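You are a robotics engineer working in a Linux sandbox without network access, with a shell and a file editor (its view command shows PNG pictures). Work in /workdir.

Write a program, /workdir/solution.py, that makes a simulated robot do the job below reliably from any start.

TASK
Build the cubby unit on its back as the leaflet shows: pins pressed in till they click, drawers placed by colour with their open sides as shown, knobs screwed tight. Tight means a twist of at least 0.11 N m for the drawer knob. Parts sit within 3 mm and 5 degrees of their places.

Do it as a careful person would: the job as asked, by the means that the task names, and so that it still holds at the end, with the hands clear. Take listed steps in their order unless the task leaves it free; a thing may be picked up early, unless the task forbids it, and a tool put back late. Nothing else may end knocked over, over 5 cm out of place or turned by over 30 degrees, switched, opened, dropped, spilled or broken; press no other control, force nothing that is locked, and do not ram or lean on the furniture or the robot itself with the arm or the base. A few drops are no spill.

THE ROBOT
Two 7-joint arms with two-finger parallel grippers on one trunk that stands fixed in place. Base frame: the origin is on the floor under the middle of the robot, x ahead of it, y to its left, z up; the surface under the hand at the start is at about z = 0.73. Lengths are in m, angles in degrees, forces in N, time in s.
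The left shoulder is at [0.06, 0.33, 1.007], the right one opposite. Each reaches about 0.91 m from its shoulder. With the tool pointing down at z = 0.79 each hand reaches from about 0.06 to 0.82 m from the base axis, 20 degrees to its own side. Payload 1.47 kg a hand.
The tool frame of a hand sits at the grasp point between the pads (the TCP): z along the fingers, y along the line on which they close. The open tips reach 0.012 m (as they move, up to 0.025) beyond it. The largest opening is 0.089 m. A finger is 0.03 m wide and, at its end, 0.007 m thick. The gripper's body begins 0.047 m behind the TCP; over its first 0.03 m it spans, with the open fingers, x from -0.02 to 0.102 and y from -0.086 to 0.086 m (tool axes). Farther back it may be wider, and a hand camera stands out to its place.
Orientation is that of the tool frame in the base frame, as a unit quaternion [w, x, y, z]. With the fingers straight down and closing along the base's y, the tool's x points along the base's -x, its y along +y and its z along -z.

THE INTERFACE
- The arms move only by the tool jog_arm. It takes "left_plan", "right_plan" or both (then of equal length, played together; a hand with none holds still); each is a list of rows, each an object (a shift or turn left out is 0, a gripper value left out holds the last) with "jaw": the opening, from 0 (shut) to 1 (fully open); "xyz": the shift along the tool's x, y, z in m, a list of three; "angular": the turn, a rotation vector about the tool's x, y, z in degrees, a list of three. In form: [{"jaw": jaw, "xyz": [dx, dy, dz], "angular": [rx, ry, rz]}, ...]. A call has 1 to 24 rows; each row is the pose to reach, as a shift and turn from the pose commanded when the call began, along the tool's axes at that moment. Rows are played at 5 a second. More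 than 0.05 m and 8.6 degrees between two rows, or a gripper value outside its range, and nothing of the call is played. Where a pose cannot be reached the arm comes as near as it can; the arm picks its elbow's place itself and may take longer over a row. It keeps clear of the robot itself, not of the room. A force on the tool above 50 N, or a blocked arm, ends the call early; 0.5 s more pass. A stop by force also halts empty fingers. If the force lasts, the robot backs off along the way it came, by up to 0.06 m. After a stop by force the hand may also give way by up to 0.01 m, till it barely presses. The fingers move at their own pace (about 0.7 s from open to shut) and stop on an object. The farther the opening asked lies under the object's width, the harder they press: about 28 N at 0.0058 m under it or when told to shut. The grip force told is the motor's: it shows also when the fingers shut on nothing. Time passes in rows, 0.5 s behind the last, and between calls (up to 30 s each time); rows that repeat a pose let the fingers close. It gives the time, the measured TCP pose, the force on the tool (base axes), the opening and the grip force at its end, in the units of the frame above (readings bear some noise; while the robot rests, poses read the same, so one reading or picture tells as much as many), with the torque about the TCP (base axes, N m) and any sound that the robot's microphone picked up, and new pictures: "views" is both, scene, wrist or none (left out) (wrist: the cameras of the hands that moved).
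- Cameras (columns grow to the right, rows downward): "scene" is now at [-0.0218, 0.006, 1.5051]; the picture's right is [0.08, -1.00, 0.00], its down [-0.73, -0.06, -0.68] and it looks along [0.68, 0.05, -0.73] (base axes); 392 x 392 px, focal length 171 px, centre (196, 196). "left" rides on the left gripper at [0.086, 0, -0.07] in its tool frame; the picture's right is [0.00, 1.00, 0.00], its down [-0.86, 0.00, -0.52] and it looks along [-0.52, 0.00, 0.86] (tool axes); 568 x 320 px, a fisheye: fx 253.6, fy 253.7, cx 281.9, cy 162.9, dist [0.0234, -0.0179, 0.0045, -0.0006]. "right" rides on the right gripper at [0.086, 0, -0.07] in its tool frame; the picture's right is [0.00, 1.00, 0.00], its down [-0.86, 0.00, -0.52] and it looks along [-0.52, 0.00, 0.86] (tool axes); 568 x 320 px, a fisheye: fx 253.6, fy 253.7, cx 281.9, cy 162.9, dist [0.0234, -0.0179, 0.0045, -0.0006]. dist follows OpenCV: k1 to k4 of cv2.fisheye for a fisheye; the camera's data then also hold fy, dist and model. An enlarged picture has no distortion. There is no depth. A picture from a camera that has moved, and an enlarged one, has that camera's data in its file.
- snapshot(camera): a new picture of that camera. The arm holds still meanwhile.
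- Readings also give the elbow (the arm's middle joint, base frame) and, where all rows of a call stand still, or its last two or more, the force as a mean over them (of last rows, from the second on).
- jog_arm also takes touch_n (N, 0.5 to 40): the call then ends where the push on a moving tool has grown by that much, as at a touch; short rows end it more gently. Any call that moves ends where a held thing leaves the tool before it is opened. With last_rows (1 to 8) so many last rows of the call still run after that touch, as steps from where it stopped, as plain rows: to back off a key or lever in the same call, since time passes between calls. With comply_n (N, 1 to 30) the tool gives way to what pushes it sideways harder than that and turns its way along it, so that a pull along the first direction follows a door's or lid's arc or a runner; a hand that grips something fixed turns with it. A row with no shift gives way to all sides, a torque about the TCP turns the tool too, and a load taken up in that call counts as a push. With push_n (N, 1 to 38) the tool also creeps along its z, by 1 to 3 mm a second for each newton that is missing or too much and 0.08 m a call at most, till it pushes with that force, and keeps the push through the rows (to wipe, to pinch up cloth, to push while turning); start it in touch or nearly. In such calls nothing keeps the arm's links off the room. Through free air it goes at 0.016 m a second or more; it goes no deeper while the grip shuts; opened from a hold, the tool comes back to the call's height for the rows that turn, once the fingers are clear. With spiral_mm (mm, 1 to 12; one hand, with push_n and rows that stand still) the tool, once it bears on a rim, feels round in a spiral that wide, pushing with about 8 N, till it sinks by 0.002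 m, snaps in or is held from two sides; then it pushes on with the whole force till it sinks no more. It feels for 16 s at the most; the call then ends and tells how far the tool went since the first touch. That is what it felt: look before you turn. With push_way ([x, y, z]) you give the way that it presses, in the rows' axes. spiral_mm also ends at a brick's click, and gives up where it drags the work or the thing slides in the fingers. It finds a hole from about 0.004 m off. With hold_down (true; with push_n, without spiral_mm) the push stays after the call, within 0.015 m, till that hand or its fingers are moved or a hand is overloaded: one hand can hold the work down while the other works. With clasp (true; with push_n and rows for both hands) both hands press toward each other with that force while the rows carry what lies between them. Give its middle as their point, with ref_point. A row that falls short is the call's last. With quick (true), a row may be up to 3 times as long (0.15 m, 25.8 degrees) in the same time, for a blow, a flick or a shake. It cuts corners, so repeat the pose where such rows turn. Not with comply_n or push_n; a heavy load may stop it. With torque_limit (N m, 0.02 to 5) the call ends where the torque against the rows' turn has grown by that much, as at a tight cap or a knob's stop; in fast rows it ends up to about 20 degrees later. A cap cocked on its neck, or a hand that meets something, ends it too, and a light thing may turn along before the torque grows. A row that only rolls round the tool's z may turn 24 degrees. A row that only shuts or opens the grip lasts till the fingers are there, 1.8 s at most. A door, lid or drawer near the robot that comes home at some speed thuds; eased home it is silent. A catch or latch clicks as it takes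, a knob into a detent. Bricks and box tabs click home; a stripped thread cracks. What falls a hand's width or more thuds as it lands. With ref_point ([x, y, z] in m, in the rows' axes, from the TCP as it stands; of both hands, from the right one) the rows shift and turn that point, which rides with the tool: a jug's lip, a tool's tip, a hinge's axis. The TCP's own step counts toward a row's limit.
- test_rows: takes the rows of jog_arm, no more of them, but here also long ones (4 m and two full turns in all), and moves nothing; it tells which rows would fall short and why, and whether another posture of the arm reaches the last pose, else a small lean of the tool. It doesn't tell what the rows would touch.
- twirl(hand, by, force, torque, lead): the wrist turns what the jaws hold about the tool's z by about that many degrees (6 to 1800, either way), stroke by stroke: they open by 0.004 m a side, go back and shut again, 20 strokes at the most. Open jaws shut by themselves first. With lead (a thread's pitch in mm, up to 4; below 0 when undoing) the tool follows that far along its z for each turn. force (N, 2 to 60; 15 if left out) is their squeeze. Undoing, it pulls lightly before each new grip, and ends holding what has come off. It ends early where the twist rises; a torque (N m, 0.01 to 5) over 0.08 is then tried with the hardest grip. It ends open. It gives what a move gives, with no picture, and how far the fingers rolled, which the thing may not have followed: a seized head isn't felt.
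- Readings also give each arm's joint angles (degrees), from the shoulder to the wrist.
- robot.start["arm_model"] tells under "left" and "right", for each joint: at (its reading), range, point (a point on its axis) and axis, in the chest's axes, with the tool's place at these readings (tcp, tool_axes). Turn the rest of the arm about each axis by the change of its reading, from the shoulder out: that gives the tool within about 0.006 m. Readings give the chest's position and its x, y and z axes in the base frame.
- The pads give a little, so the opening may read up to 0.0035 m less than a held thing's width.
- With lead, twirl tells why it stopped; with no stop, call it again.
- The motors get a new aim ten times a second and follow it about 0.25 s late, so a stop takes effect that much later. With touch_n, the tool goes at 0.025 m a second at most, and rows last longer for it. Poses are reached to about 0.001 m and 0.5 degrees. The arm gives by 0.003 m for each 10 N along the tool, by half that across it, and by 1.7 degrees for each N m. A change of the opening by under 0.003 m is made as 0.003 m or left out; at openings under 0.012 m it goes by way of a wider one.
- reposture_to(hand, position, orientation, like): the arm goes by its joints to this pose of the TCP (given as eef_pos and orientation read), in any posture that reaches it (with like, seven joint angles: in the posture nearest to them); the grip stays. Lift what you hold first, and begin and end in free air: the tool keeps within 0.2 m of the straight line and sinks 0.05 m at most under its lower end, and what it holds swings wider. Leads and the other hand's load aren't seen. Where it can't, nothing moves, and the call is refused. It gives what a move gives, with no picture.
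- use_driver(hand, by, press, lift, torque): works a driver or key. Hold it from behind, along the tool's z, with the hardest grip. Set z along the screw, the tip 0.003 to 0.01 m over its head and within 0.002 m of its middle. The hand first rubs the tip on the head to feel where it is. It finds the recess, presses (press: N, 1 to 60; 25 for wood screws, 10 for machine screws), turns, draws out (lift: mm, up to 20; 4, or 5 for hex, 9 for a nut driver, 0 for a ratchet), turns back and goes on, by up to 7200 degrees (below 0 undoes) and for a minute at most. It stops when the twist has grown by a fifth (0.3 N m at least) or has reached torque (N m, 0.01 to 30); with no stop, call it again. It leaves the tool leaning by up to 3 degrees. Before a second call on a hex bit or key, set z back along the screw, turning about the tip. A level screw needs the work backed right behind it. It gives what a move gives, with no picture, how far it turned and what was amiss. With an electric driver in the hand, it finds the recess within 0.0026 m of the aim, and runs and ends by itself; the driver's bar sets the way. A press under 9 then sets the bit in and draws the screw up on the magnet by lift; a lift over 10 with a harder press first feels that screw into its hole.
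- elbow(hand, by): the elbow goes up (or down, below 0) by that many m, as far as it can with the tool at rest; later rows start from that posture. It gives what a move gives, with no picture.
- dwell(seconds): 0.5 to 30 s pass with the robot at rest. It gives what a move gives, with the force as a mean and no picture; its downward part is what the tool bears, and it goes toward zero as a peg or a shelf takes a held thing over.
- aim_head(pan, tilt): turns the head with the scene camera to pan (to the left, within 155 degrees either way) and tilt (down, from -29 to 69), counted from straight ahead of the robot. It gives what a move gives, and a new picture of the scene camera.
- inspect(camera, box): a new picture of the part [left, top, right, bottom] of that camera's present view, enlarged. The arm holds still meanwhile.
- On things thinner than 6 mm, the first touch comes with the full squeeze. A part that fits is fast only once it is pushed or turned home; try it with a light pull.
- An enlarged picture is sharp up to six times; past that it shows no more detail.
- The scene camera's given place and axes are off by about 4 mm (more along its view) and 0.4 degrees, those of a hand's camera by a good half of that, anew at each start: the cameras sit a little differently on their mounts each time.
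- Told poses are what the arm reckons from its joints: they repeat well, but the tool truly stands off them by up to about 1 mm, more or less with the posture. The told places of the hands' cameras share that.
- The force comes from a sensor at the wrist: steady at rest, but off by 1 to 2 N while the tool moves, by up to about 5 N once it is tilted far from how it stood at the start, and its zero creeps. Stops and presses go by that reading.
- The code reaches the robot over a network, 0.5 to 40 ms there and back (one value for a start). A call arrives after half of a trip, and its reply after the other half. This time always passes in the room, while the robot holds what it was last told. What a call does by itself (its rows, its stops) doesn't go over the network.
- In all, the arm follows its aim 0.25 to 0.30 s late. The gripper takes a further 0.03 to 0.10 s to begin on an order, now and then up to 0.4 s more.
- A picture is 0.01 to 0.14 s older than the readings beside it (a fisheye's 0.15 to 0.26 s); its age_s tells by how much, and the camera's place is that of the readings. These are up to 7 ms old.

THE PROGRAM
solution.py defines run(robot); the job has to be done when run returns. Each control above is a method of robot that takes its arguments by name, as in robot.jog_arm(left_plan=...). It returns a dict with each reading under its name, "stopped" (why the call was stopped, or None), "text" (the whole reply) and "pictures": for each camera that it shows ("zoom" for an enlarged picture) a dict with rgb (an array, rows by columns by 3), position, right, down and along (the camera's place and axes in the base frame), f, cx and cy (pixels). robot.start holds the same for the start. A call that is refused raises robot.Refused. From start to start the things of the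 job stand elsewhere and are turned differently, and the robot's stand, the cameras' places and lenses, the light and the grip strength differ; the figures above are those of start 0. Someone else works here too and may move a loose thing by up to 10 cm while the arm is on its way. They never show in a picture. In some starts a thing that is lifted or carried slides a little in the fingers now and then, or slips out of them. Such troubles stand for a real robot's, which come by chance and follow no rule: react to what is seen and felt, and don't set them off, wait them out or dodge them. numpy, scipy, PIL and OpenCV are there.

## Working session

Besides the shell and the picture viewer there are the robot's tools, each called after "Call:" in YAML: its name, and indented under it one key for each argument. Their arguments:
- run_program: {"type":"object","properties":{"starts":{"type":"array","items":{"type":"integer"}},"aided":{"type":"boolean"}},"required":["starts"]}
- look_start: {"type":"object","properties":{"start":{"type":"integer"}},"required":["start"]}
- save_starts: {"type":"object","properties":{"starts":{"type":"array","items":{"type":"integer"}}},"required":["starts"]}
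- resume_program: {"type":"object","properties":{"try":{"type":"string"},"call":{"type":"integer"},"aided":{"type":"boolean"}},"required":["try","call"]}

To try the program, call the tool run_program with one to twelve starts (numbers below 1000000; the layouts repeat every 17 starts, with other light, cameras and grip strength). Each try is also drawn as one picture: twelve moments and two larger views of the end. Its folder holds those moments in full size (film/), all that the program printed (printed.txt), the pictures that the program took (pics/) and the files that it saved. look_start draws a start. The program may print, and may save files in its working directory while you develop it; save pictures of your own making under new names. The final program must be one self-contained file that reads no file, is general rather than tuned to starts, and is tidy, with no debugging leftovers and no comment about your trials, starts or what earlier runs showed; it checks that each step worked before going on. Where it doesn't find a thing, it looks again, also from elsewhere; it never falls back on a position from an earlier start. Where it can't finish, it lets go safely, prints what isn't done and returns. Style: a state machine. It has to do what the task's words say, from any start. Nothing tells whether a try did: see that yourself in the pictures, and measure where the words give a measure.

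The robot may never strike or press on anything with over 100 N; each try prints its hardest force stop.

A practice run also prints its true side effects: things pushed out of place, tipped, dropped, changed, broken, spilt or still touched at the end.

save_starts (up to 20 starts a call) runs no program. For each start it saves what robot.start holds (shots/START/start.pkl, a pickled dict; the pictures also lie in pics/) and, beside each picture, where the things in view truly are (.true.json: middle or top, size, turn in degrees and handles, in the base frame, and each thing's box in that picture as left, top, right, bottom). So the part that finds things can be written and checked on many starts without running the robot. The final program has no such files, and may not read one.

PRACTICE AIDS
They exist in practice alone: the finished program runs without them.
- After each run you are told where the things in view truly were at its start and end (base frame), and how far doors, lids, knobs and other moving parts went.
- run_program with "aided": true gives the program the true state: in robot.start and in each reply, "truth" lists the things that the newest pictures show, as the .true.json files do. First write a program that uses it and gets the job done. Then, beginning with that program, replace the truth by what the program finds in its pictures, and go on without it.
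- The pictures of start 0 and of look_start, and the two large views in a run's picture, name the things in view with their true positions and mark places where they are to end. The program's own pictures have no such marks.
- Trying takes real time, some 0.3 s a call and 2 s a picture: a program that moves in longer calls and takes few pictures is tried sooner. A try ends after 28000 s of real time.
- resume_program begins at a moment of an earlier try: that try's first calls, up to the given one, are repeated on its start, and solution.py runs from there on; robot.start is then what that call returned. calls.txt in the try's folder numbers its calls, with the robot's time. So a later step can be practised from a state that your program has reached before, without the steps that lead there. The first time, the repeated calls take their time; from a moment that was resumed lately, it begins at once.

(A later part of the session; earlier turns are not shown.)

Call:
run_program:
  starts: [1,2,3,4,8,9]
  aided: true

```text
start 1: the program ran to its end; ended at 498 s after 347 calls; force stops 0; side effects: none; picture: runs/014_start1/film.png
truly, at the start (base frame, m): side panel middle [0.39, 0.22, 0.781], turned 0.0 degrees; side panel middle [0.45, 0.22, 0.781], turned 0.0 degrees; shelf board middle [0.51, 0.25, 0.777], turned -90.0 degrees; shelf board middle [0.57, 0.25, 0.777], turned -90.0 degrees; shelf board middle [0.63, 0.25, 0.777], turned -90.0 degrees; divider middle [0.38, 0.045, 0.781], turned 0.0 degrees; divider middle [0.38, -0.05, 0.781], turned 0.0 degrees; divider middle [0.38, -0.145, 0.781], turned 0.0 degrees; small red drawer middle [0.657, -0.341, 0.786], turned -72.0 degrees; small yellow drawer middle [0.53, -0.355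, 0.786], turned -95.0 degrees; small blue drawer middle [0.62, -0.265, 0.786], turned -100.0 degrees; small green drawer middle [0.536, -0.246, 0.786], turned -109.0 degrees; drawer knob middle [0.414, -0.243, 0.753], turned -16.0 degrees; locking pin middle [0.36, -0.233, 0.763], turned 78.0 degrees; drawer knob middle [0.409, -0.307, 0.753], turned -5.0 degrees; locking pin middle [0.314, -0.279, 0.766], turned 24.0 degrees
truly, at the end (base frame, m): side panel middle [0.54, -0.15, 0.785], turned -90.0 degrees; side panel middle [0.54, 0.05, 0.785], turned 90.0 degrees; shelf board middle [0.477, -0.05, 0.789], turned -90.0 degrees; shelf board middle [0.54, -0.051, 0.789], turned -90.0 degrees; shelf board middle [0.604, -0.051, 0.789], turned -90.0 degrees; divider middle [0.38, 0.045, 0.781], turned 0.0 degrees; divider middle [0.38, -0.05, 0.781], turned 0.0 degrees; divider middle [0.38, -0.145, 0.781], turned 0.0 degrees; small red drawer middle [0.657, -0.341, 0.786], turned -72.0 degrees; small yellow drawer middle [0.53, -0.355, 0.786], turned -95.0 degrees; small blue drawer middle [0.62, -0.265, 0.786], turned -100.0 degrees; small green drawer middle [0.536, -0.246, 0.786], turned -109.0 degrees; drawer knob middle [0.414, -0.243, 0.753], turned -16.0 degrees; locking pin middle [0.36, -0.233, 0.763], turned 77.0 degrees; drawer knob middle [0.409, -0.307, 0.753], turned -5.0 degrees; locking pin middle [0.314, -0.279, 0.766], turned 24.0 degrees
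done 5 troubles 8

start 2: the program ran to its end; ended at 483 s after 345 calls; force stops 0; side effects: none; picture: runs/014_start2/film.png
truly, at the start (base frame, m): side panel middle [0.44, 0.27, 0.781], turned 0.0 degrees; side panel middle [0.5, 0.27, 0.781], turned 0.0 degrees; shelf board middle [0.56, 0.3, 0.777], turned -90.0 degrees; shelf board middle [0.62, 0.3, 0.777], turned -90.0 degrees; shelf board middle [0.68, 0.3, 0.777], turned -90.0 degrees; divider middle [0.43, 0.095, 0.781], turned 0.0 degrees; divider middle [0.43, 0.0, 0.781], turned 0.0 degrees; divider middle [0.43, -0.095, 0.781], turned 0.0 degrees; small red drawer middle [0.712, -0.313, 0.786], turned -153.0 degrees; small yellow drawer middle [0.623, -0.355, 0.786], turned -95.0 degrees; small blue drawer middle [0.682, -0.203, 0.786], turned 171.0 degrees; small green drawer middle [0.594, -0.248, 0.786], turned 83.0 degrees; drawer knob middle [0.495, -0.195, 0.753], turned -90.0 degrees; locking pin middle [0.418, -0.159, 0.766], turned -5.0 degrees; drawer knob middle [0.495, -0.251, 0.753], turned -90.0 degrees; locking pin middle [0.455, -0.25, 0.766], turned 37.0 degrees
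truly, at the end (base frame, m): side panel middle [0.59, -0.1, 0.785], turned -90.0 degrees; side panel middle [0.591, 0.1, 0.785], turned 89.0 degrees; shelf board middle [0.526, 0.0, 0.789], turned 90.0 degrees; shelf board middle [0.59, 0.0, 0.789], turned 90.0 degrees; shelf board middle [0.654, -0.001, 0.789], turned 90.0 degrees; divider middle [0.43, 0.095, 0.781], turned 0.0 degrees; divider middle [0.43, 0.0, 0.781], turned 0.0 degrees; divider middle [0.43, -0.095, 0.781], turned 0.0 degrees; small red drawer middle [0.712, -0.313, 0.786], turned -153.0 degrees; small yellow drawer middle [0.623, -0.355, 0.786], turned -95.0 degrees; small blue drawer middle [0.682, -0.203, 0.786], turned 171.0 degrees; small green drawer middle [0.594, -0.248, 0.786], turned 83.0 degrees; drawer knob middle [0.495, -0.195, 0.753], turned -90.0 degrees; locking pin middle [0.418, -0.159, 0.766], turned -5.0 degrees; drawer knob middle [0.495, -0.251, 0.753], turned -90.0 degrees; locking pin middle [0.455, -0.25, 0.766], turned 37.0 degrees
done 5 troubles 8

start 3: the program ran to its end; ended at 567 s after 397 calls; force stops 0; side effects: none; picture: runs/014_start3/film.png
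truly, at the start (base frame, m): side panel middle [0.44, 0.22, 0.781], turned 0.0 degrees; side panel middle [0.5, 0.22, 0.781], turned 0.0 degrees; shelf board middle [0.56, 0.25, 0.777], turned -90.0 degrees; shelf board middle [0.62, 0.25, 0.777], turned -90.0 degrees; shelf board middle [0.68, 0.25, 0.777], turned -90.0 degrees; divider middle [0.43, 0.045, 0.781], turned 0.0 degrees; divider middle [0.43, -0.05, 0.781], turned 0.0 degrees; divider middle [0.43, -0.145, 0.781], turned 0.0 degrees; small red drawer middle [0.694, -0.385, 0.786], turned 94.0 degrees; small yellow drawer middle [0.58, -0.355, 0.786], turned -95.0 degrees; small blue drawer middle [0.653, -0.261, 0.786], turned -21.0 degrees; small green drawer middle [0.551, -0.269, 0.786], turned -172.0 degrees; drawer knob middle [0.495, -0.245, 0.753], turned -90.0 degrees; locking pin middle [0.385, -0.165, 0.766], turned 123.0 degrees; drawer knob middle [0.473, -0.302, 0.753], turned 162.0 degrees; locking pin middle [0.396, -0.309, 0.766], turned -47.0 degrees
truly, at the end (base frame, m): side panel middle [0.591, 0.05, 0.785], turned 90.0 degrees; side panel middle [0.591, -0.15, 0.785], turned -90.0 degrees; shelf board middle [0.591, -0.05, 0.789], turned 90.0 degrees; shelf board middle [0.527, -0.05, 0.789], turned -90.0 degrees; shelf board middle [0.655, -0.05, 0.789], turned -90.0 degrees; divider middle [0.43, 0.045, 0.781], turned 0.0 degrees; divider middle [0.43, -0.05, 0.781], turned 0.0 degrees; divider middle [0.43, -0.145, 0.781], turned 0.0 degrees; small red drawer middle [0.694, -0.385, 0.786], turned 94.0 degrees; small yellow drawer middle [0.58, -0.355, 0.786], turned -95.0 degrees; small blue drawer middle [0.653, -0.261, 0.786], turned -21.0 degrees; small green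 drawer middle [0.551, -0.269, 0.786], turned -172.0 degrees; drawer knob middle [0.495, -0.245, 0.753], turned -90.0 degrees; locking pin middle [0.655, 0.05, 0.812], turned 153.0 degrees; drawer knob middle [0.473, -0.302, 0.753], turned 162.0 degrees; locking pin middle [0.396, -0.309, 0.766], turned -47.0 degrees
done 5 troubles 8

start 4: the program ran to its end; ended at 2299 s after 1537 calls; force stops 0; side effects: cubby pin3 on the floor; picture: runs/014_start4/film.png
truly, at the start (base frame, m): side panel middle [0.39, 0.27, 0.781], turned 0.0 degrees; side panel middle [0.45, 0.27, 0.781], turned 0.0 degrees; shelf board middle [0.51, 0.3, 0.777], turned -90.0 degrees; shelf board middle [0.57, 0.3, 0.777], turned -90.0 degrees; shelf board middle [0.63, 0.3, 0.777], turned -90.0 degrees; divider middle [0.38, 0.095, 0.781], turned 0.0 degrees; divider middle [0.38, 0.0, 0.781], turned 0.0 degrees; divider middle [0.38, -0.095, 0.781], turned 0.0 degrees; small red drawer middle [0.612, -0.342, 0.786], turned -13.0 degrees; small yellow drawer middle [0.53, -0.305, 0.786], turned -95.0 degrees; small blue drawer middle [0.601, -0.199, 0.786], turned 20.0 degrees; small green drawer middle [0.506, -0.2, 0.786], turned 110.0 degrees; drawer knob middle [0.417, -0.203, 0.753], turned 107.0 degrees; locking pin middle [0.305, -0.226, 0.754], turned -83.0 degrees; drawer knob middle [0.445, -0.251, 0.753], turned -90.0 degrees; locking pin middle [0.339, -0.248, 0.766], turned 178.0 degrees
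truly, at the end (base frame, m): side panel middle [0.656, -0.263, 0.806], turned 111.0 degrees; side panel middle [0.587, -0.076, 0.813], turned 111.0 degrees; shelf board middle [0.623, -0.169, 0.814], turned -69.0 degrees; shelf board middle [0.679, -0.147, 0.792], turned 111.0 degrees; shelf board middle [0.574, -0.189, 0.856], turned 111.0 degrees; divider middle [0.493, -0.01, 0.781], turned 2.0 degrees; divider middle [0.494, -0.104, 0.781], turned 2.0 degrees; divider middle [0.499, -0.199, 0.781], turned 2.0 degrees; small red drawer middle [0.738, -0.441, 0.786], turned -12.0 degrees; small yellow drawer middle [0.654, -0.406, 0.786], turned -94.0 degrees; small blue drawer middle [0.724, -0.298, 0.786], turned 22.0 degrees; small green drawer middle [0.628, -0.31, 0.786], turned 110.0 degrees; drawer knob middle [0.536, -0.306, 0.753], turned 107.0 degrees; locking pin middle [0.652, -0.051, 0.817], turned 28.0 degrees; drawer knob middle [0.565, -0.354, 0.753], turned -90.0 degrees; locking pin middle [0.335, -0.286, 0.736], turned 44.0 degrees
done 0 troubles 16

start 8: the program ran to its end; ended at 448 s after 334 calls; force stops 0; side effects: none; picture: runs/014_start8/film.png
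truly, at the start (base frame, m): side panel middle [0.34, 0.32, 0.781], turned 0.0 degrees; side panel middle [0.4, 0.32, 0.781], turned 0.0 degrees; shelf board middle [0.46, 0.35, 0.777], turned -90.0 degrees; shelf board middle [0.52, 0.35, 0.777], turned -90.0 degrees; shelf board middle [0.58, 0.35, 0.777], turned -90.0 degrees; divider middle [0.33, 0.145, 0.781], turned 0.0 degrees; divider middle [0.33, 0.05, 0.781], turned 0.0 degrees; divider middle [0.33, -0.045, 0.781], turned 0.0 degrees; small red drawer middle [0.699, -0.239, 0.756], turned 132.0 degrees; small yellow drawer middle [0.538, -0.304, 0.786], turned 65.0 degrees; small blue drawer middle [0.57, -0.165, 0.786], turned -100.0 degrees; small green drawer middle [0.491, -0.123, 0.786], turned 35.0 degrees; drawer knob middle [0.392, -0.127, 0.753], turned -4.0 degrees; locking pin middle [0.345, -0.122, 0.766], turned 92.0 degrees; drawer knob middle [0.445, -0.196, 0.753], turned -21.0 degrees; locking pin middle [0.283, -0.176, 0.766], turned 119.0 degrees
truly, at the end (base frame, m): side panel middle [0.491, -0.05, 0.785], turned 90.0 degrees; side panel middle [0.491, 0.15, 0.785], turned 90.0 degrees; shelf board middle [0.491, 0.05, 0.789], turned -90.0 degrees; shelf board middle [0.427, 0.05, 0.789], turned -90.0 degrees; shelf board middle [0.555, 0.05, 0.789], turned -90.0 degrees; divider middle [0.33, 0.145, 0.781], turned 0.0 degrees; divider middle [0.33, 0.05, 0.781], turned 0.0 degrees; divider middle [0.33, -0.045, 0.781], turned 0.0 degrees; small red drawer middle [0.699, -0.239, 0.756], turned 132.0 degrees; small yellow drawer middle [0.538, -0.304, 0.786], turned 65.0 degrees; small blue drawer middle [0.57, -0.165, 0.786], turned -100.0 degrees; small green drawer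 middle [0.491, -0.123, 0.786], turned 35.0 degrees; drawer knob middle [0.392, -0.127, 0.753], turned -4.0 degrees; locking pin middle [0.345, -0.122, 0.766], turned 92.0 degrees; drawer knob middle [0.445, -0.196, 0.753], turned -21.0 degrees; locking pin middle [0.555, 0.149, 0.812], turned -152.0 degrees
done 5 troubles 8

start 9: the program ran to its end; ended at 987 s after 605 calls; force stops 0; side effects: none; picture: runs/014_start9/film.png
truly, at the start (base frame, m): side panel middle [0.34, 0.17, 0.781], turned 0.0 degrees; side panel middle [0.4, 0.17, 0.781], turned 0.0 degrees; shelf board middle [0.46, 0.2, 0.777], turned -90.0 degrees; shelf board middle [0.52, 0.2, 0.777], turned -90.0 degrees; shelf board middle [0.58, 0.2, 0.777], turned -90.0 degrees; divider middle [0.33, -0.005, 0.781], turned 0.0 degrees; divider middle [0.33, -0.1, 0.781], turned 0.0 degrees; divider middle [0.33, -0.195, 0.781], turned 0.0 degrees; small red drawer middle [0.584, -0.435, 0.786], turned 149.0 degrees; small yellow drawer middle [0.479, -0.477, 0.786], turned -66.0 degrees; small blue drawer middle [0.57, -0.315, 0.786], turned -100.0 degrees; small green drawer middle [0.48, -0.315, 0.786], turned -82.0 degrees; drawer knob middle [0.395, -0.295, 0.753], turned -90.0 degrees; locking pin middle [0.302, -0.265, 0.766], turned -56.0 degrees; drawer knob middle [0.395, -0.351, 0.753], turned -90.0 degrees; locking pin middle [0.271, -0.353, 0.766], turned 10.0 degrees
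truly, at the end (base frame, m): side panel middle [0.494, -0.199, 0.792], turned 89.0 degrees; side panel middle [0.487, -0.139, 0.76], turned 94.0 degrees; shelf board middle [0.46, 0.2, 0.777], turned -90.0 degrees; shelf board middle [0.52, 0.2, 0.777], turned -90.0 degrees; shelf board middle [0.58, 0.2, 0.777], turned -90.0 degrees; divider middle [0.33, -0.005, 0.781], turned 0.0 degrees; divider middle [0.33, -0.1, 0.781], turned 0.0 degrees; divider middle [0.33, -0.195, 0.781], turned 0.0 degrees; small red drawer middle [0.584, -0.435, 0.786], turned 150.0 degrees; small yellow drawer middle [0.479, -0.477, 0.786], turned -66.0 degrees; small blue drawer middle [0.57, -0.315, 0.786], turned -100.0 degrees; small green drawer middle [0.48, -0.315, 0.786], turned -82.0 degrees; drawer knob middle [0.395, -0.295, 0.753], turned -90.0 degrees; locking pin middle [0.302, -0.265, 0.766], turned -56.0 degrees; drawer knob middle [0.395, -0.351, 0.753], turned -90.0 degrees; locking pin middle [0.271, -0.353, 0.766], turned 10.0 degrees
done 1 troubles 13
```

```bash
cd /workdir; grep -v '^ *[0-9.]* *+' runs/014_start2/log.txt | tail -n +22 | cut -c1-230 | tail -70
```

```text
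 180.0 PICK #126
 183.8   confirm shelf board [37] True 0.72>0.72 d [-0.2  2.8  0. ] rot 0.0 [ 89.7 302.5  58. ] y90 t0.0 ERR[ 0.2  3.3 -0. ] ty-90.0 tt0
 191.0   confirm shelf board [38] True 0.59>0.59 d [-0.  -0.3  2. ] rot 0.3 [ 89.3 302.4 147.2] y90 t0.3 ERR[-0.2  3.   1.2] ty-90.0 tt0
 191.0   leg FIT [64. -0. 70.] y-90 t0.0 0.3
 191.0 FIT #136
 198.4   confirm shelf board [39, 40] True 0.50>0.56 d [-0.   3.7 -1.4] rot 0.2 [ 63.9   3.5 154.4] y-90 t0.2 ERR[ 0.2  0.2 -0.7] ty90.0 tt0
 205.6   confirm shelf board [41, 42] True 0.51>0.55 d [ 0.9 -0.1 -0.4] rot 0.1 [64.9 -0.1 69.6] y-90 t0.1 ERR[ 1.2  0.7 -0.5] ty90.0 tt0
 205.6 STEP 3 shelf board left [ 29.8 299.9  58. ] y-90 t0.0 lean 0 roll 93 g [ 0.   0.  -4.1] w12 FIT 0.0 cpu 0.1
 205.6 PICK #147
 207.9   confirm shelf board [43] True 0.74>0.73 d [-0.2 -2.3  0. ] rot 0.0 [ 29.6 297.6  58. ] y-90 t0.0 ERR[ 0.  -1.6 -0. ] ty-90.0 tt0
 215.4   confirm shelf board [44] True 0.57>0.58 d [-0.  -0.   0.2] rot 0.1 [ 28.8 297.3 145. ] y-90 t0.1 ERR[ 0.2 -1.9 -0. ] ty-90.0 tt0
 215.4   leg FIT [ 0.  0. 70.] y90 t0.0 0.0
 215.4 FIT #157
 222.5   confirm shelf board [45, 46] True 0.56>0.57 d [-0.  -1.4 -0.6] rot 0.0 [  0.5  -1.8 155. ] y90 t0.2 ERR[ 0.9  1.1 -0.1] ty90.0 tt0
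 229.7   confirm shelf board [47, 48] True 0.57>0.59 d [ 0.4 -0.3 -0.1] rot 0.1 [ 0.4 -0.3 69.9] y90 t0.1 ERR[ 0.6  0.5 -0.1] ty90.0 tt0
 229.7 STEP 4 shelf board left [-30.2 300.3  58. ] y-90 t0.0 lean 0 roll 93 g [ 0.   0.  -4.1] w12 FIT 0.0 cpu 0.0
 229.7 PICK #168
 236.1   confirm shelf board [49] True 0.74>0.74 d [-0.3 -2.7  0. ] rot 0.0 [-30.5 297.6  58. ] y-90 t0.0 ERR[-0.  -1.6 -0. ] ty-90.0 tt0
 243.6   confirm shelf board [50] True 0.59>0.60 d [-0.   0.   0.7] rot 0.1 [-30.8 297.2 145.5] y-90 t0.2 ERR[ 0.6 -2.1  0.4] ty-90.0 tt0
 243.6   leg FIT [-64.   0.  70.] y90 t0.0 0.0
 243.6 FIT #179
 250.8   confirm shelf board [51, 52] True 0.57>0.57 d [ 0.  -1.5 -0.4] rot 0.2 [-64.9  -1.4 155.6] y90 t0.2 ERR[ 0.3  0.4 -0.4] ty90.0 tt0
 258.3   confirm shelf board [53, 54] True 0.60>0.63 d [ 0.6 -0.2 -0.3] rot 0.1 [-63.4  -0.2  69.7] y90 t0.1 ERR[ 0.8  0.7 -0.3] ty90.0 tt0
 258.3 STEP 5 locking pin right [-217.3 -415.9   36. ] y0 t0.0 lean 15 roll -19 g [-4.7  2.7  8.3] w16 FIT 2.6 cpu 0.8
 258.3 PICK #190
 267.5   confirm locking pin [55] True 0.42>0.65 d [ 1.2 -0.9 -0. ] rot 0.0 [-216.2 -416.7   36. ] y0 t0.0 
 274.8   confirm locking pin [56] False 0.28>0.28 d [0. 0. 0.] rot 0.0 [-216.1 -416.3  123.7] y-0 t0.2 
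 274.8   leg FIT [ 64. 100.  96.] y60 t0.0 2.6
 274.8 FIT #202
 279.1   confirm locking pin [57, 58] False 0.20>0.20 d [0. 0. 0.] rot 0.0 [ 63.2 101.2 134.3] y60 t0.3 
 284.2 FASTEN #210
 293.9    #215 jog_arm {'touch_n': 28}  ['heard: snap'] tcp [ 65.2  98.9 107.1] w0.0
 295.8 !! FASTEN: the locking pin did not go home
 295.8 RECOVER #217
 295.8 SURVEY #217
 312.6   update [59, 60, 61, 62] [63.8 99.7 20. ] y0 t0.0 cpu 2 missing {}
 312.6 FASTEN #230
 323.6 !! FASTEN: the locking pin did not go home
 323.6 RECOVER #235
 323.6 SURVEY #235
 339.5   update [63, 64, 65, 66] [ 65. 100.  20.] y0 t0.0 cpu 2 missing {}
 339.5 FASTEN #248
 348.9 !! FASTEN: the locking pin did not go home
 348.9 RECOVER #253
 348.9 SURVEY #253
 364.9   update [67, 68, 69, 70] [63.8 99.7 20. ] y0 t0.0 cpu 2 missing {}
 364.9 FASTEN #266
 374.4 !! FASTEN: the locking pin did not go home
 374.4 RECOVER #271
 374.4 SURVEY #271
 391.2   update [71, 72, 73, 74] [64.6 99.8 20. ] y0 t0.0 cpu 2 missing {}
 391.2 FASTEN #284
 400.8 !! FASTEN: the locking pin did not go home
 400.8 RECOVER #289
 400.8 SURVEY #289
 416.6   update [75, 76, 77, 78] [ 63.8 100.3  20. ] y0 t0.0 cpu 2 missing {}
 416.6 FASTEN #302
 426.4 !! FASTEN: the locking pin did not go home
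 426.4 RECOVER #307
 426.4 SURVEY #307
 442.2   update [79, 80, 81, 82] [ 64.4 100.3  20. ] y0 t0.0 cpu 2 missing {}
 442.2 FASTEN #320
 453.3 !! FASTEN: the locking pin did not go home
 453.3 RECOVER #325
 453.3 SURVEY #325
 470.2   update [83, 84, 85, 86] [ 64.2 100.1  20. ] y0 t0.0 cpu 2 missing {}
 470.2 FASTEN #338
 479.9 !! FASTEN: the locking pin did not go home
 479.9 FINISH #343
 483.1 !! Not done: locking pin, locking pin, locking pin, locking pin, divider, divider, divider, green drawer, blue drawer, yellow drawer, red drawer, knob, knob, knob, knob.
```

```bash
cd /workdir && grep -v '^ *[0-9.]* *+' runs/014_start4/log.txt | cut -c1-250 | awk '$1>130' | head -150
```

```text
 148.4   update [25, 26, 27, 28] [100.  -0.  20.] y-0 t0.0 cpu 1 missing {'locking pin': 2}
 167.6   update [29, 30, 31, 32] [130. 300.  20.] y-0 t0.0 cpu 1 missing {'locking pin': 2}
 185.8   update [33, 34, 35, 36] [-170.  300.   20.] y-0 t0.0 cpu 1 missing {'locking pin': 2}
 204.7   update [37, 38, 39, 40] [   0. -500.   20.] y-0 t0.0 cpu 1 missing {'locking pin': 2}
 223.3   update [41, 42, 43, 44] [  0. 500.  20.] y-0 t0.0 cpu 1 missing {'locking pin': 2}
 223.3 STEP 0 side panel left [-148.1  270.6   66. ] y90 t0.0 lean 0 roll -80 g [ 0.   0.  -4.1] w12 FIT 0.0 cpu 0.3
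 223.3 PICK #149
 226.8   confirm side panel [45] True 0.47>0.57 d [0.8 0.5 0. ] rot 0.0 [-147.3  271.    66. ] y90 t0.0 ERR[ 1.  -0.1 -0. ] ty0.0 tt0
 233.8   confirm side panel [46] False 0.24>0.24 d [0. 0. 0.] rot 0.0 [-147.   270.7  153. ] y90 t0.2 ERR[ 0.3 -0.5 -0.1] ty0.0 tt1
 233.8   leg FIT [  -0. -100.   70.] y180 t0.0 0.0
 233.8 FIT #159
 238.1   confirm side panel [47, 48] False 0.24>0.24 d [0. 0. 0.] rot 0.0 [  0.2 -99.9  93.9] y-180 t0.3 ERR[-1.3 -1.2 -0.1] ty90.0 tt0
 240.8    #165 jog_arm {'touch_n': 12} stopped in row 5 (left hand): the force on the tool changed by as much as was asked; the commanded pose now lies on the row's line, as far along as th [] tcp [   0.8 -100.1   74. ] w12.0
 244.9    #166 jog_arm {'push_n': 10, 'spiral_mm': 4} stopped in row 4 (left hand): it sank and bears again, or is held from two sides; the commanded pose is now the measured one [] tcp [  -1.8 -100.    65.9] w12.0
 248.2   confirm side panel [49, 50] True 0.40>0.55 d [-0.4  1.2  0.2] rot 0.1 [ -0.4 -98.8  70.2] y180 t0.1 ERR[0.  0.7 0.2] ty90.0 tt0
 248.2 STEP 1 side panel left [-88.  270.3  66. ] y90 t0.0 lean 0 roll -81 g [ 0.   0.  -4.1] w12 FIT 0.0 cpu 0.0
 248.2 PICK #171
 251.6   confirm side panel [51] True 0.56>0.60 d [ 0.4 -0.4  0. ] rot 0.0 [-87.6 270.   66. ] y90 t0.0 ERR[ 0.8 -0.9 -0. ] ty0.0 tt0
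 258.6   confirm side panel [52] False 0.17>0.17 d [0. 0. 0.] rot 0.0 [-87.9 270.  153.3] y90 t0.3 ERR[ 0.4 -0.9  0.3] ty0.0 tt1
 258.6   leg FIT [  0. 100.  70.] y180 t0.0 0.0
 258.6 FIT #181
 262.9   confirm side panel [53, 54] False 0.24>0.24 d [0. 0. 0.] rot 0.0 [  0.4 100.5  93.2] y180 t0.0 ERR[-0.3 -0.9  0.1] ty90.0 tt0
 267.7   confirm side panel [55, 56] True 0.33>0.55 d [ 0.5  1.8 -0.1] rot 0.2 [  0.5 101.8  69.9] y-180 t0.2 ERR[-0.3  1.2 -0.1] ty90.0 tt0
 267.7 STEP 2 shelf board left [ 31.6 299.8  58. ] y-90 t0.0 lean 0 roll 94 g [ 0.   0.  -4.1] w12 FIT 0.0 cpu 0.3
 267.7 PICK #191
 271.4   confirm shelf board [57] True 0.70>0.74 d [-0.7 -0.2  0. ] rot 0.0 [ 30.9 299.6  58. ] y-90 t0.0 ERR[-0.9 -0.6  0. ] ty-90.0 tt0
 278.7   confirm shelf board [58] True 0.34>0.34 d [-0.   0.  -1.6] rot 0.5 [ 30.3 300.1 144. ] y-90 t0.3 ERR[ 0.5 -0.3 -2. ] ty-90.0 tt0
 278.7   leg FIT [64.  0. 70.] y90 t0.0 0.0
 278.7 FIT #201
 285.9   confirm shelf board [59, 60] True 0.45>0.48 d [0.  1.8 1.3] rot 0.4 [ 64.2   2.1 158. ] y90 t0.4 ERR[ 0.  -0.2 -0. ] ty90.0 tt0
 290.7    #208 jog_arm {'touch_n': 12} stopped in row 17 (left hand): the force on the tool changed by as much as was asked; the commanded pose now lies on the row's line, as far along as t [] tcp [64.7  1.8 79.5] w12.0
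 294.5    #209 jog_arm {'push_n': 10, 'spiral_mm': 4} stopped in row 4 (left hand): it sank and bears again, or is held from two sides; the commanded pose is now the measured one [] tcp [63.8 -0.7 64.4] w12.0
 297.6   confirm shelf board [61, 62] True 0.58>0.62 d [ 0.7  0.3 -0.3] rot 0.1 [64.8  0.3 69.7] y90 t0.1 ERR[ 0.5  0.3 -0.3] ty90.0 tt0
 297.6 STEP 3 shelf board left [-28.  300.2  58. ] y90 t0.0 lean 0 roll -86 g [ 0.   0.  -4.1] w12 FIT 0.0 cpu 0.0
 297.6 PICK #214
 300.1   confirm shelf board [63] True 0.60>0.72 d [ 1.1 -0.5  0. ] rot 0.0 [-26.9 299.8  58. ] y90 t0.0 ERR[ 1.3 -0.8  0. ] ty-90.0 tt0
 307.8   confirm shelf board [64] True 0.30>0.36 d [ 0.1 -0.9 -8.1] rot 1.0 [-26.4 298.8 137.6] y90 t1.0 ERR[ 0.8 -1.2 -7.4] ty-90.0 tt0
 307.8   leg FIT [ 0. -0. 70.] y90 t0.0 0.0
 307.8 FIT #224
 310.9   confirm shelf board [65, 66] True 0.43>0.45 d [ 0.   1.1 -2.3] rot 0.0 [  0.3   1.2 152.9] y90 t0.2 ERR[  0.2  -0.1 -10.1] ty-90.0 tt1
 317.9   confirm shelf board [67, 68] True 0.55>0.63 d [ 1.  -0.3 -0.1] rot 0.1 [ 1.  -0.3 69.9] y90 t0.1 ERR[ 0.8 -0.6 -0.1] ty-90.0 tt0
 317.9 STEP 4 shelf board left [ 91.6 299.7  58. ] y-90 t0.0 lean 0 roll 93 g [ 0.   0.  -4.1] w12 FIT 0.0 cpu 0.0
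 317.9 PICK #234
 324.3   confirm shelf board [69] True 0.71>0.74 d [-0.6 -0.9  0. ] rot 0.0 [ 91.  298.8  58. ] y-90 t0.0 ERR[-0.7 -1.2  0. ] ty-90.0 tt0
 331.3   confirm shelf board [70] True 0.36>0.40 d [-0.1  0.6 -4.6] rot 0.6 [ 91.  299.4 140.5] y-90 t1.0 ERR[ 0.3 -1.1 -4.5] ty-90.0 tt0
 331.3   leg FIT [-64.  -0.  70.] y90 t0.0 0.0
 331.3 FIT #245
 338.3   confirm shelf board [71, 72] True 0.43>0.51 d [0.  1.1 3.2] rot 0.7 [-64.8   1.5 158.5] y90 t0.5 ERR[ 0.1  0.5 -1.5] ty90.0 tt1
 345.3   confirm shelf board [73, 74] True 0.56>0.63 d [ 0.9 -0.2 -0.1] rot 0.1 [-63.1  -0.2  69.9] y90 t0.1 ERR[ 0.7  0.1 -0.2] ty90.0 tt0
 345.3 STEP 5 locking pin left [-234.8 -225.6   24. ] y-0 t0.0 lean 0 roll 6 g [0. 0. 9.] w16 FIT 0.9 cpu 0.7
 345.3 PICK #256
 348.6   confirm locking pin [75] True 0.32>0.46 d [-0.7  0.8 -0. ] rot 0.0 [-235.6 -224.8   24. ] y-0 t0.0 ERR[ 0.5 -0.4 -0. ] ty-83.0 tt0
 355.7   confirm locking pin [76] False 0.20>0.20 d [0. 0. 0.] rot 0.0 [-236.4 -224.5  111.1] y-0 t0.1 ERR[-0.3 -1.2  0.1] ty-83.0 tt1
 355.7   leg FIT [ 64. 100.  96.] y90 t0.0 0.9
 355.7 FIT #266
 359.8   confirm locking pin [77, 78] False 0.19>0.19 d [0. 0. 0.] rot 0.0 [ 65.   99.2 133.4] y90 t0.0 ERR[ 0.3 -0.8  0.4] ty7.0 tt1
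 364.8 FASTEN #274
 368.3    #277 jog_arm {'touch_n': 28}  ['heard: snap'] tcp [ 64.8  99.8 106.5] w0.0
 370.2 !! FASTEN: the locking pin did not go home
 370.2 RECOVER #279
 370.2 SURVEY #279
 390.0   update [79, 80, 81, 82] [ 64.  100.7  20. ] y-0 t0.0 cpu 2 missing {'locking pin': 2}
 410.2   update [83, 84, 85, 86] [100.  -0.  20.] y-0 t0.0 cpu 2 missing {'locking pin': 2}
 427.5   confirm shelf board [87, 88, 89, 90] True 0.56>0.57 d [-0.1 -0.2  3. ] rot 0.0 [-63.2  -0.4  72.9] y90 t0.1 ERR[ 0.6 -0.1  2.9] ty90.0 tt0
 427.5   update [87, 88, 89, 90] [-80.  -0.  20.] y-0 t0.0 cpu 2 missing {'locking pin': 2}
 439.7    #327 test_rows {} left hand would fall short: row 6, 7 (row 6: the arm would meet the robot's body; short by 0.007 m and 42.0 degrees; another posture of the arm reache [] tcp [ 86.5 348.8 239.8] w88.8
 443.1    #329 reposture_to {}  [] tcp [-237.   501.9  326. ] w88.8
 444.0   update [91, 92, 93, 94] [130. 300.  20.] y-0 t0.0 cpu 1 missing {'locking pin': 2}
 444.0    #333 test_rows {} left hand would fall short: row 6, 7, 8, 9, 10, 11 (row 6: the arm would meet the robot's body; short by 0.019 m and 158.0 degrees; another posture of [] tcp [-236.9  501.9  326.4] w88.8
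 451.2    #335 reposture_to {}  [] tcp [-30.5 224.4 319.6] w88.8
 468.1   update [95, 96, 97, 98] [-30. 290.  20.] y-0 t0.0 cpu 1 missing {'locking pin': 2}
 486.9   update [99, 100, 101, 102] [-170.  300.   20.] y-0 t0.0 cpu 1 missing {'locking pin': 2}
 504.7   update [103, 104, 105, 106] [  90. -290.   20.] y-0 t0.0 cpu 1 missing {'locking pin': 2}
 516.1    #384 test_rows {} left hand would fall short: row 6, 7 (row 6: the arm would meet the robot's body; short by 0.003 m and 33.0 degrees; another posture of the arm reache [] tcp [-58.7 528.4 239.1] w88.8
 522.8    #386 reposture_to {}  [] tcp [-236.8  501.3  326.4] w88.8
 523.8   update [107, 108, 109, 110] [  0. 500.  20.] y-0 t0.0 cpu 1 missing {'locking pin': 2}
 541.1   update [111, 112, 113, 114] [-130. -290.   20.] y-0 t0.0 cpu 2 missing {}
 541.1 FASTEN #402
 550.0 !! FASTEN: the shelf board did not go home
 550.0 RECOVER #407
 550.0 SURVEY #407
 566.1   update [115, 116, 117, 118] [-63.8  -0.8  20. ] y-0 t0.0 cpu 2 missing {}
 566.1 FASTEN #420
 575.2 !! FASTEN: the shelf board did not go home
 575.2 RECOVER #425
 575.2 SURVEY #425
 590.9   update [119, 120, 121, 122] [-63.9  -0.3  20. ] y-0 t0.0 cpu 2 missing {}
 590.9 FASTEN #438
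 599.8 !! FASTEN: the shelf board did not go home
 599.8 RECOVER #443
 599.8 SURVEY #443
 615.2   update [123, 124, 125, 126] [-63.9  -0.7  20. ] y-0 t0.0 cpu 2 missing {}
 615.2 FASTEN #455
 624.1 !! FASTEN: the shelf board did not go home
 624.1 RECOVER #460
 624.1 SURVEY #460
 640.2   update [127, 128, 129, 130] [-63.7   0.   20. ] y-0 t0.0 cpu 2 missing {}
 640.2 FASTEN #473
 649.2 !! FASTEN: the shelf board did not go home
 649.2 RECOVER #478
 649.2 SURVEY #478
 664.9   update [131, 132, 133, 134] [-63.5  -0.4  20. ] y-0 t0.0 cpu 2 missing {}
 664.9 STEP 4 shelf board left [-62.   -0.8  73.6] y-90 t10.4 lean 10 roll -54 g [ 0.   0.  -4.1] w12 FIT 0.0 cpu 0.1
 664.9 PICK #491
 669.9   confirm shelf board [135] True 0.66>0.69 d [-0.5 -0.2 -0.3] rot 0.1 [-62.5  -1.   73.3] y-90 t10.4 ERR[-6.  -1.8  3.9] ty90.0 tt0
 677.0   confirm shelf board [136] True 0.25>0.31 d [-0.8 -0.4 -4.4] rot 4.6 [-63.6  -1.2 154.9] y-89 t11.6 ERR[-0.1 -3.8 -0.3] ty90.0 tt10
 677.0   leg FIT [-64.  -0.  70.] y-90 t0.0 0.0
 677.0 FIT #501
 679.1   confirm shelf board [137, 138] True 0.40>0.48 d [-0.   3.  -2.6] rot 0.8 [-64.6   3.2 152.7] y-90 t0.8 ERR[-0.9 -0.1 -3.3] ty90.0 tt4
 683.2    #507 jog_arm {'touch_n': 12} stopped in row 13 (left hand): the force on the tool changed by as much as was asked; the commanded pose now lies on the row's line, as far along as t [] tcp [-63.9  -2.8 100.9] w12.0
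 700.4    #508 jog_arm {'push_n': 10, 'spiral_mm': 4}  [] tcp [-64.6  -2.3 100. ] w12.0
 701.5    #509 jog_arm {'touch_n': 12} stopped in row 3 (left hand): the force on the tool changed by as much as was asked; the commanded pose now lies on the row's line, as far along as th [] tcp [-65.3  -2.7  98.7] w12.0
 718.6    #510 jog_arm {'push_n': 10, 'spiral_mm': 4}  [] tcp [-67.6  -4.3  96.5] w12.0
 719.7    #511 jog_arm {'touch_n': 12} stopped in row 3 (left hand): the force on the tool changed by as much as was asked; the commanded pose now lies on the row's line, as far along as th [] tcp [-68.5  -4.5  96.4] w12.0
 736.8    #512 jog_arm {'push_n': 10, 'spiral_mm': 4}  [] tcp [-68.9  -4.   95.2] w12.0
 736.8 !! FIT: the shelf board does not go in
 736.8 RECOVER #512
 739.6   confirm shelf board [139] True 0.36>0.38 d [-0.  -0.  -1.8] rot 1.0 [-70.5  -2.  140.9] y-90 t1.0 ERR[  0.2  -0.2 -11.1] ty90.0 tt0
 739.6   leg FIT [-64.  -0.  70.] y-90 t0.0 0.0
 739.6 FIT #514
 741.5   confirm shelf board [140, 141] True 0.37>0.37 d [-0.   0.2 -0. ] rot 0.3 [-65.   -0.1 152.5] y-90 t0.3 ERR[ -0.3   0.1 -11.5] ty91.0 tt1
 746.0    #520 jog_arm {'touch_n': 12} stopped in row 15 (left hand): the force on the tool changed by as much as was asked; the commanded pose now lies on the row's line, as far along as t [] tcp [-64.8  -3.4  95.1] w12.0
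 763.1    #521 jog_arm {'push_n': 10, 'spiral_mm': 4}  [] tcp [-64.7  -3.7  94.4] w12.0
 764.2    #522 jog_arm {'touch_n': 12} stopped in row 3 (left hand): the force on the tool changed by as much as was asked; the commanded pose now lies on the row's line, as far along as th [] tcp [-65.1  -3.1  93.1] w12.0
 781.4    #523 jog_arm {'push_n': 10, 'spiral_mm': 4}  [] tcp [-72.5 -11.   86.2] w12.0
 782.5    #524 jog_arm {'touch_n': 12} stopped in row 3 (left hand): the force on the tool changed by as much as was asked; the commanded pose now lies on the row's line, as far along as th [] tcp [-72.  -10.6  85.4] w12.0
 784.6   confirm shelf board [142, 143] False 0.29>0.29 d [0. 0. 0.] rot 0.0 [-64.  -0.  70.] y-90 t0.0 
 784.6 !! CHECK: the shelf board does not show in its place
 784.6 RECOVER #528
 784.6 SURVEY #528
 805.5   confirm side panel [144, 145, 146, 147] False 0.16>0.16 d [0. 0. 0.] rot 0.0 [  0.6 -99.8  72.4] y180 t0.3 ERR[ 4.8  7.  -5.5] ty92.0 tt1
 805.5   confirm side panel [144, 145, 146, 147] False 0.20>0.20 d [0. 0. 0.] rot 0.0 [  0.6 100.   71.9] y-180 t0.3 ERR[11.8  6.5 -7. ] ty92.0 tt1
 805.5   confirm shelf board [144, 145, 146, 147] False 0.26>0.26 d [0. 0. 0.] rot 0.0 [ 1.8 -0.5 71.9] y90 t1.1 ERR[ 8.9  6.1 -6.1] ty-88.0 tt1
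 805.5   confirm divider [144, 145, 146, 147] True 0.50>0.60 d [-2.2 -0.1  0. ] rot 0.0 [-160.9    0.2   66. ] y-89 t0.0 ERR[ 0.9 -1.1 -0. ] ty0.0 tt0
 805.5   confirm divider [144, 145, 146, 147] True 0.47>0.60 d [-2.3 -0.2  0. ] rot 0.0 [-160.9   94.6   66. ] y-89 t0.0 ERR[ 1.4 -1.6 -0. ] ty0.0 tt0
 805.5   confirm divider [144, 145, 146, 147] True 0.45>0.58 d [-2.7 -0.  -0. ] rot 0.0 [-161.5  -94.6   66. ] y89 t0.0 ERR[ 0.9 -0.8  0. ] ty0.0 tt0
 805.5   update [144, 145, 146, 147] [-71.8 -14.   20. ] y-0 t0.0 cpu 4 missing {'side panel': 1, 'shelf board': 2}
 826.3   confirm side panel [148, 149, 150, 151] False 0.25>0.25 d [0. 0. 0.] rot 0.0 [ -6.1 -43.4  81.9] y92 t1.0 
 826.3   update [148, 149, 150, 151] [-80.  -0.  20.] y-0 t0.0 cpu 4 missing {'side panel': 2, 'shelf board': 2}
 848.6   confirm locking pin [152, 153, 154, 155] False 0.09>0.09 d [0. 0. 0.] rot 0.0 [ 64.7 100.4  80.6] y151 t2.6 ERR[12.3  5.2 -9.3] ty9.0 tt1
 848.6   update [152, 153, 154, 155] [100.  -0.  20.] y-0 t0.0 cpu 4 missing {'side panel': 1}
 869.3   update [156, 157, 158, 159] [-130. -290.   20.] y-0 t0.0 cpu 2 missing {'side panel': 1}
 889.0   update [160, 161, 162, 163] [-30. 290.  20.] y-0 t0.0 cpu 1 missing {'side panel': 1}
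 906.8   update [164, 165, 166, 167] [  90. -290.   20.] y-0 t0.0 cpu 2 missing {'side panel': 1}
 926.2   update [168, 169, 170, 171] [-170.  300.   20.] y-0 t0.0 cpu 1 missing {'side panel': 1}
 937.7    #629 test_rows {} left hand would fall short: row 6, 7 (row 6: the arm would meet the robot's body; short by 0.007 m and 42.0 degrees; another posture of the arm reache [] tcp [ 85.8 348.8 239.7] w88.3
 941.1    #631 reposture_to {}  [] tcp [-237.2  501.8  325.4] w88.3
 942.1   update [172, 173, 174, 175] [130. 300.  20.] y-0 t0.0 cpu 1 missing {'side panel': 1}
 959.6   update [176, 177, 178, 179] [   0. -500.   20.] y-0 t0.0 cpu 1 missing {'side panel': 1}
 959.6    #648 test_rows {} left hand would fall short: row 6, 7, 8, 9, 10 (row 6: joint 7 at its end (1 is at the shoulder); short by 0.017 m and 151.0 degrees; another posture  [] tcp [-236.7  501.6  326.6] w88.3
```

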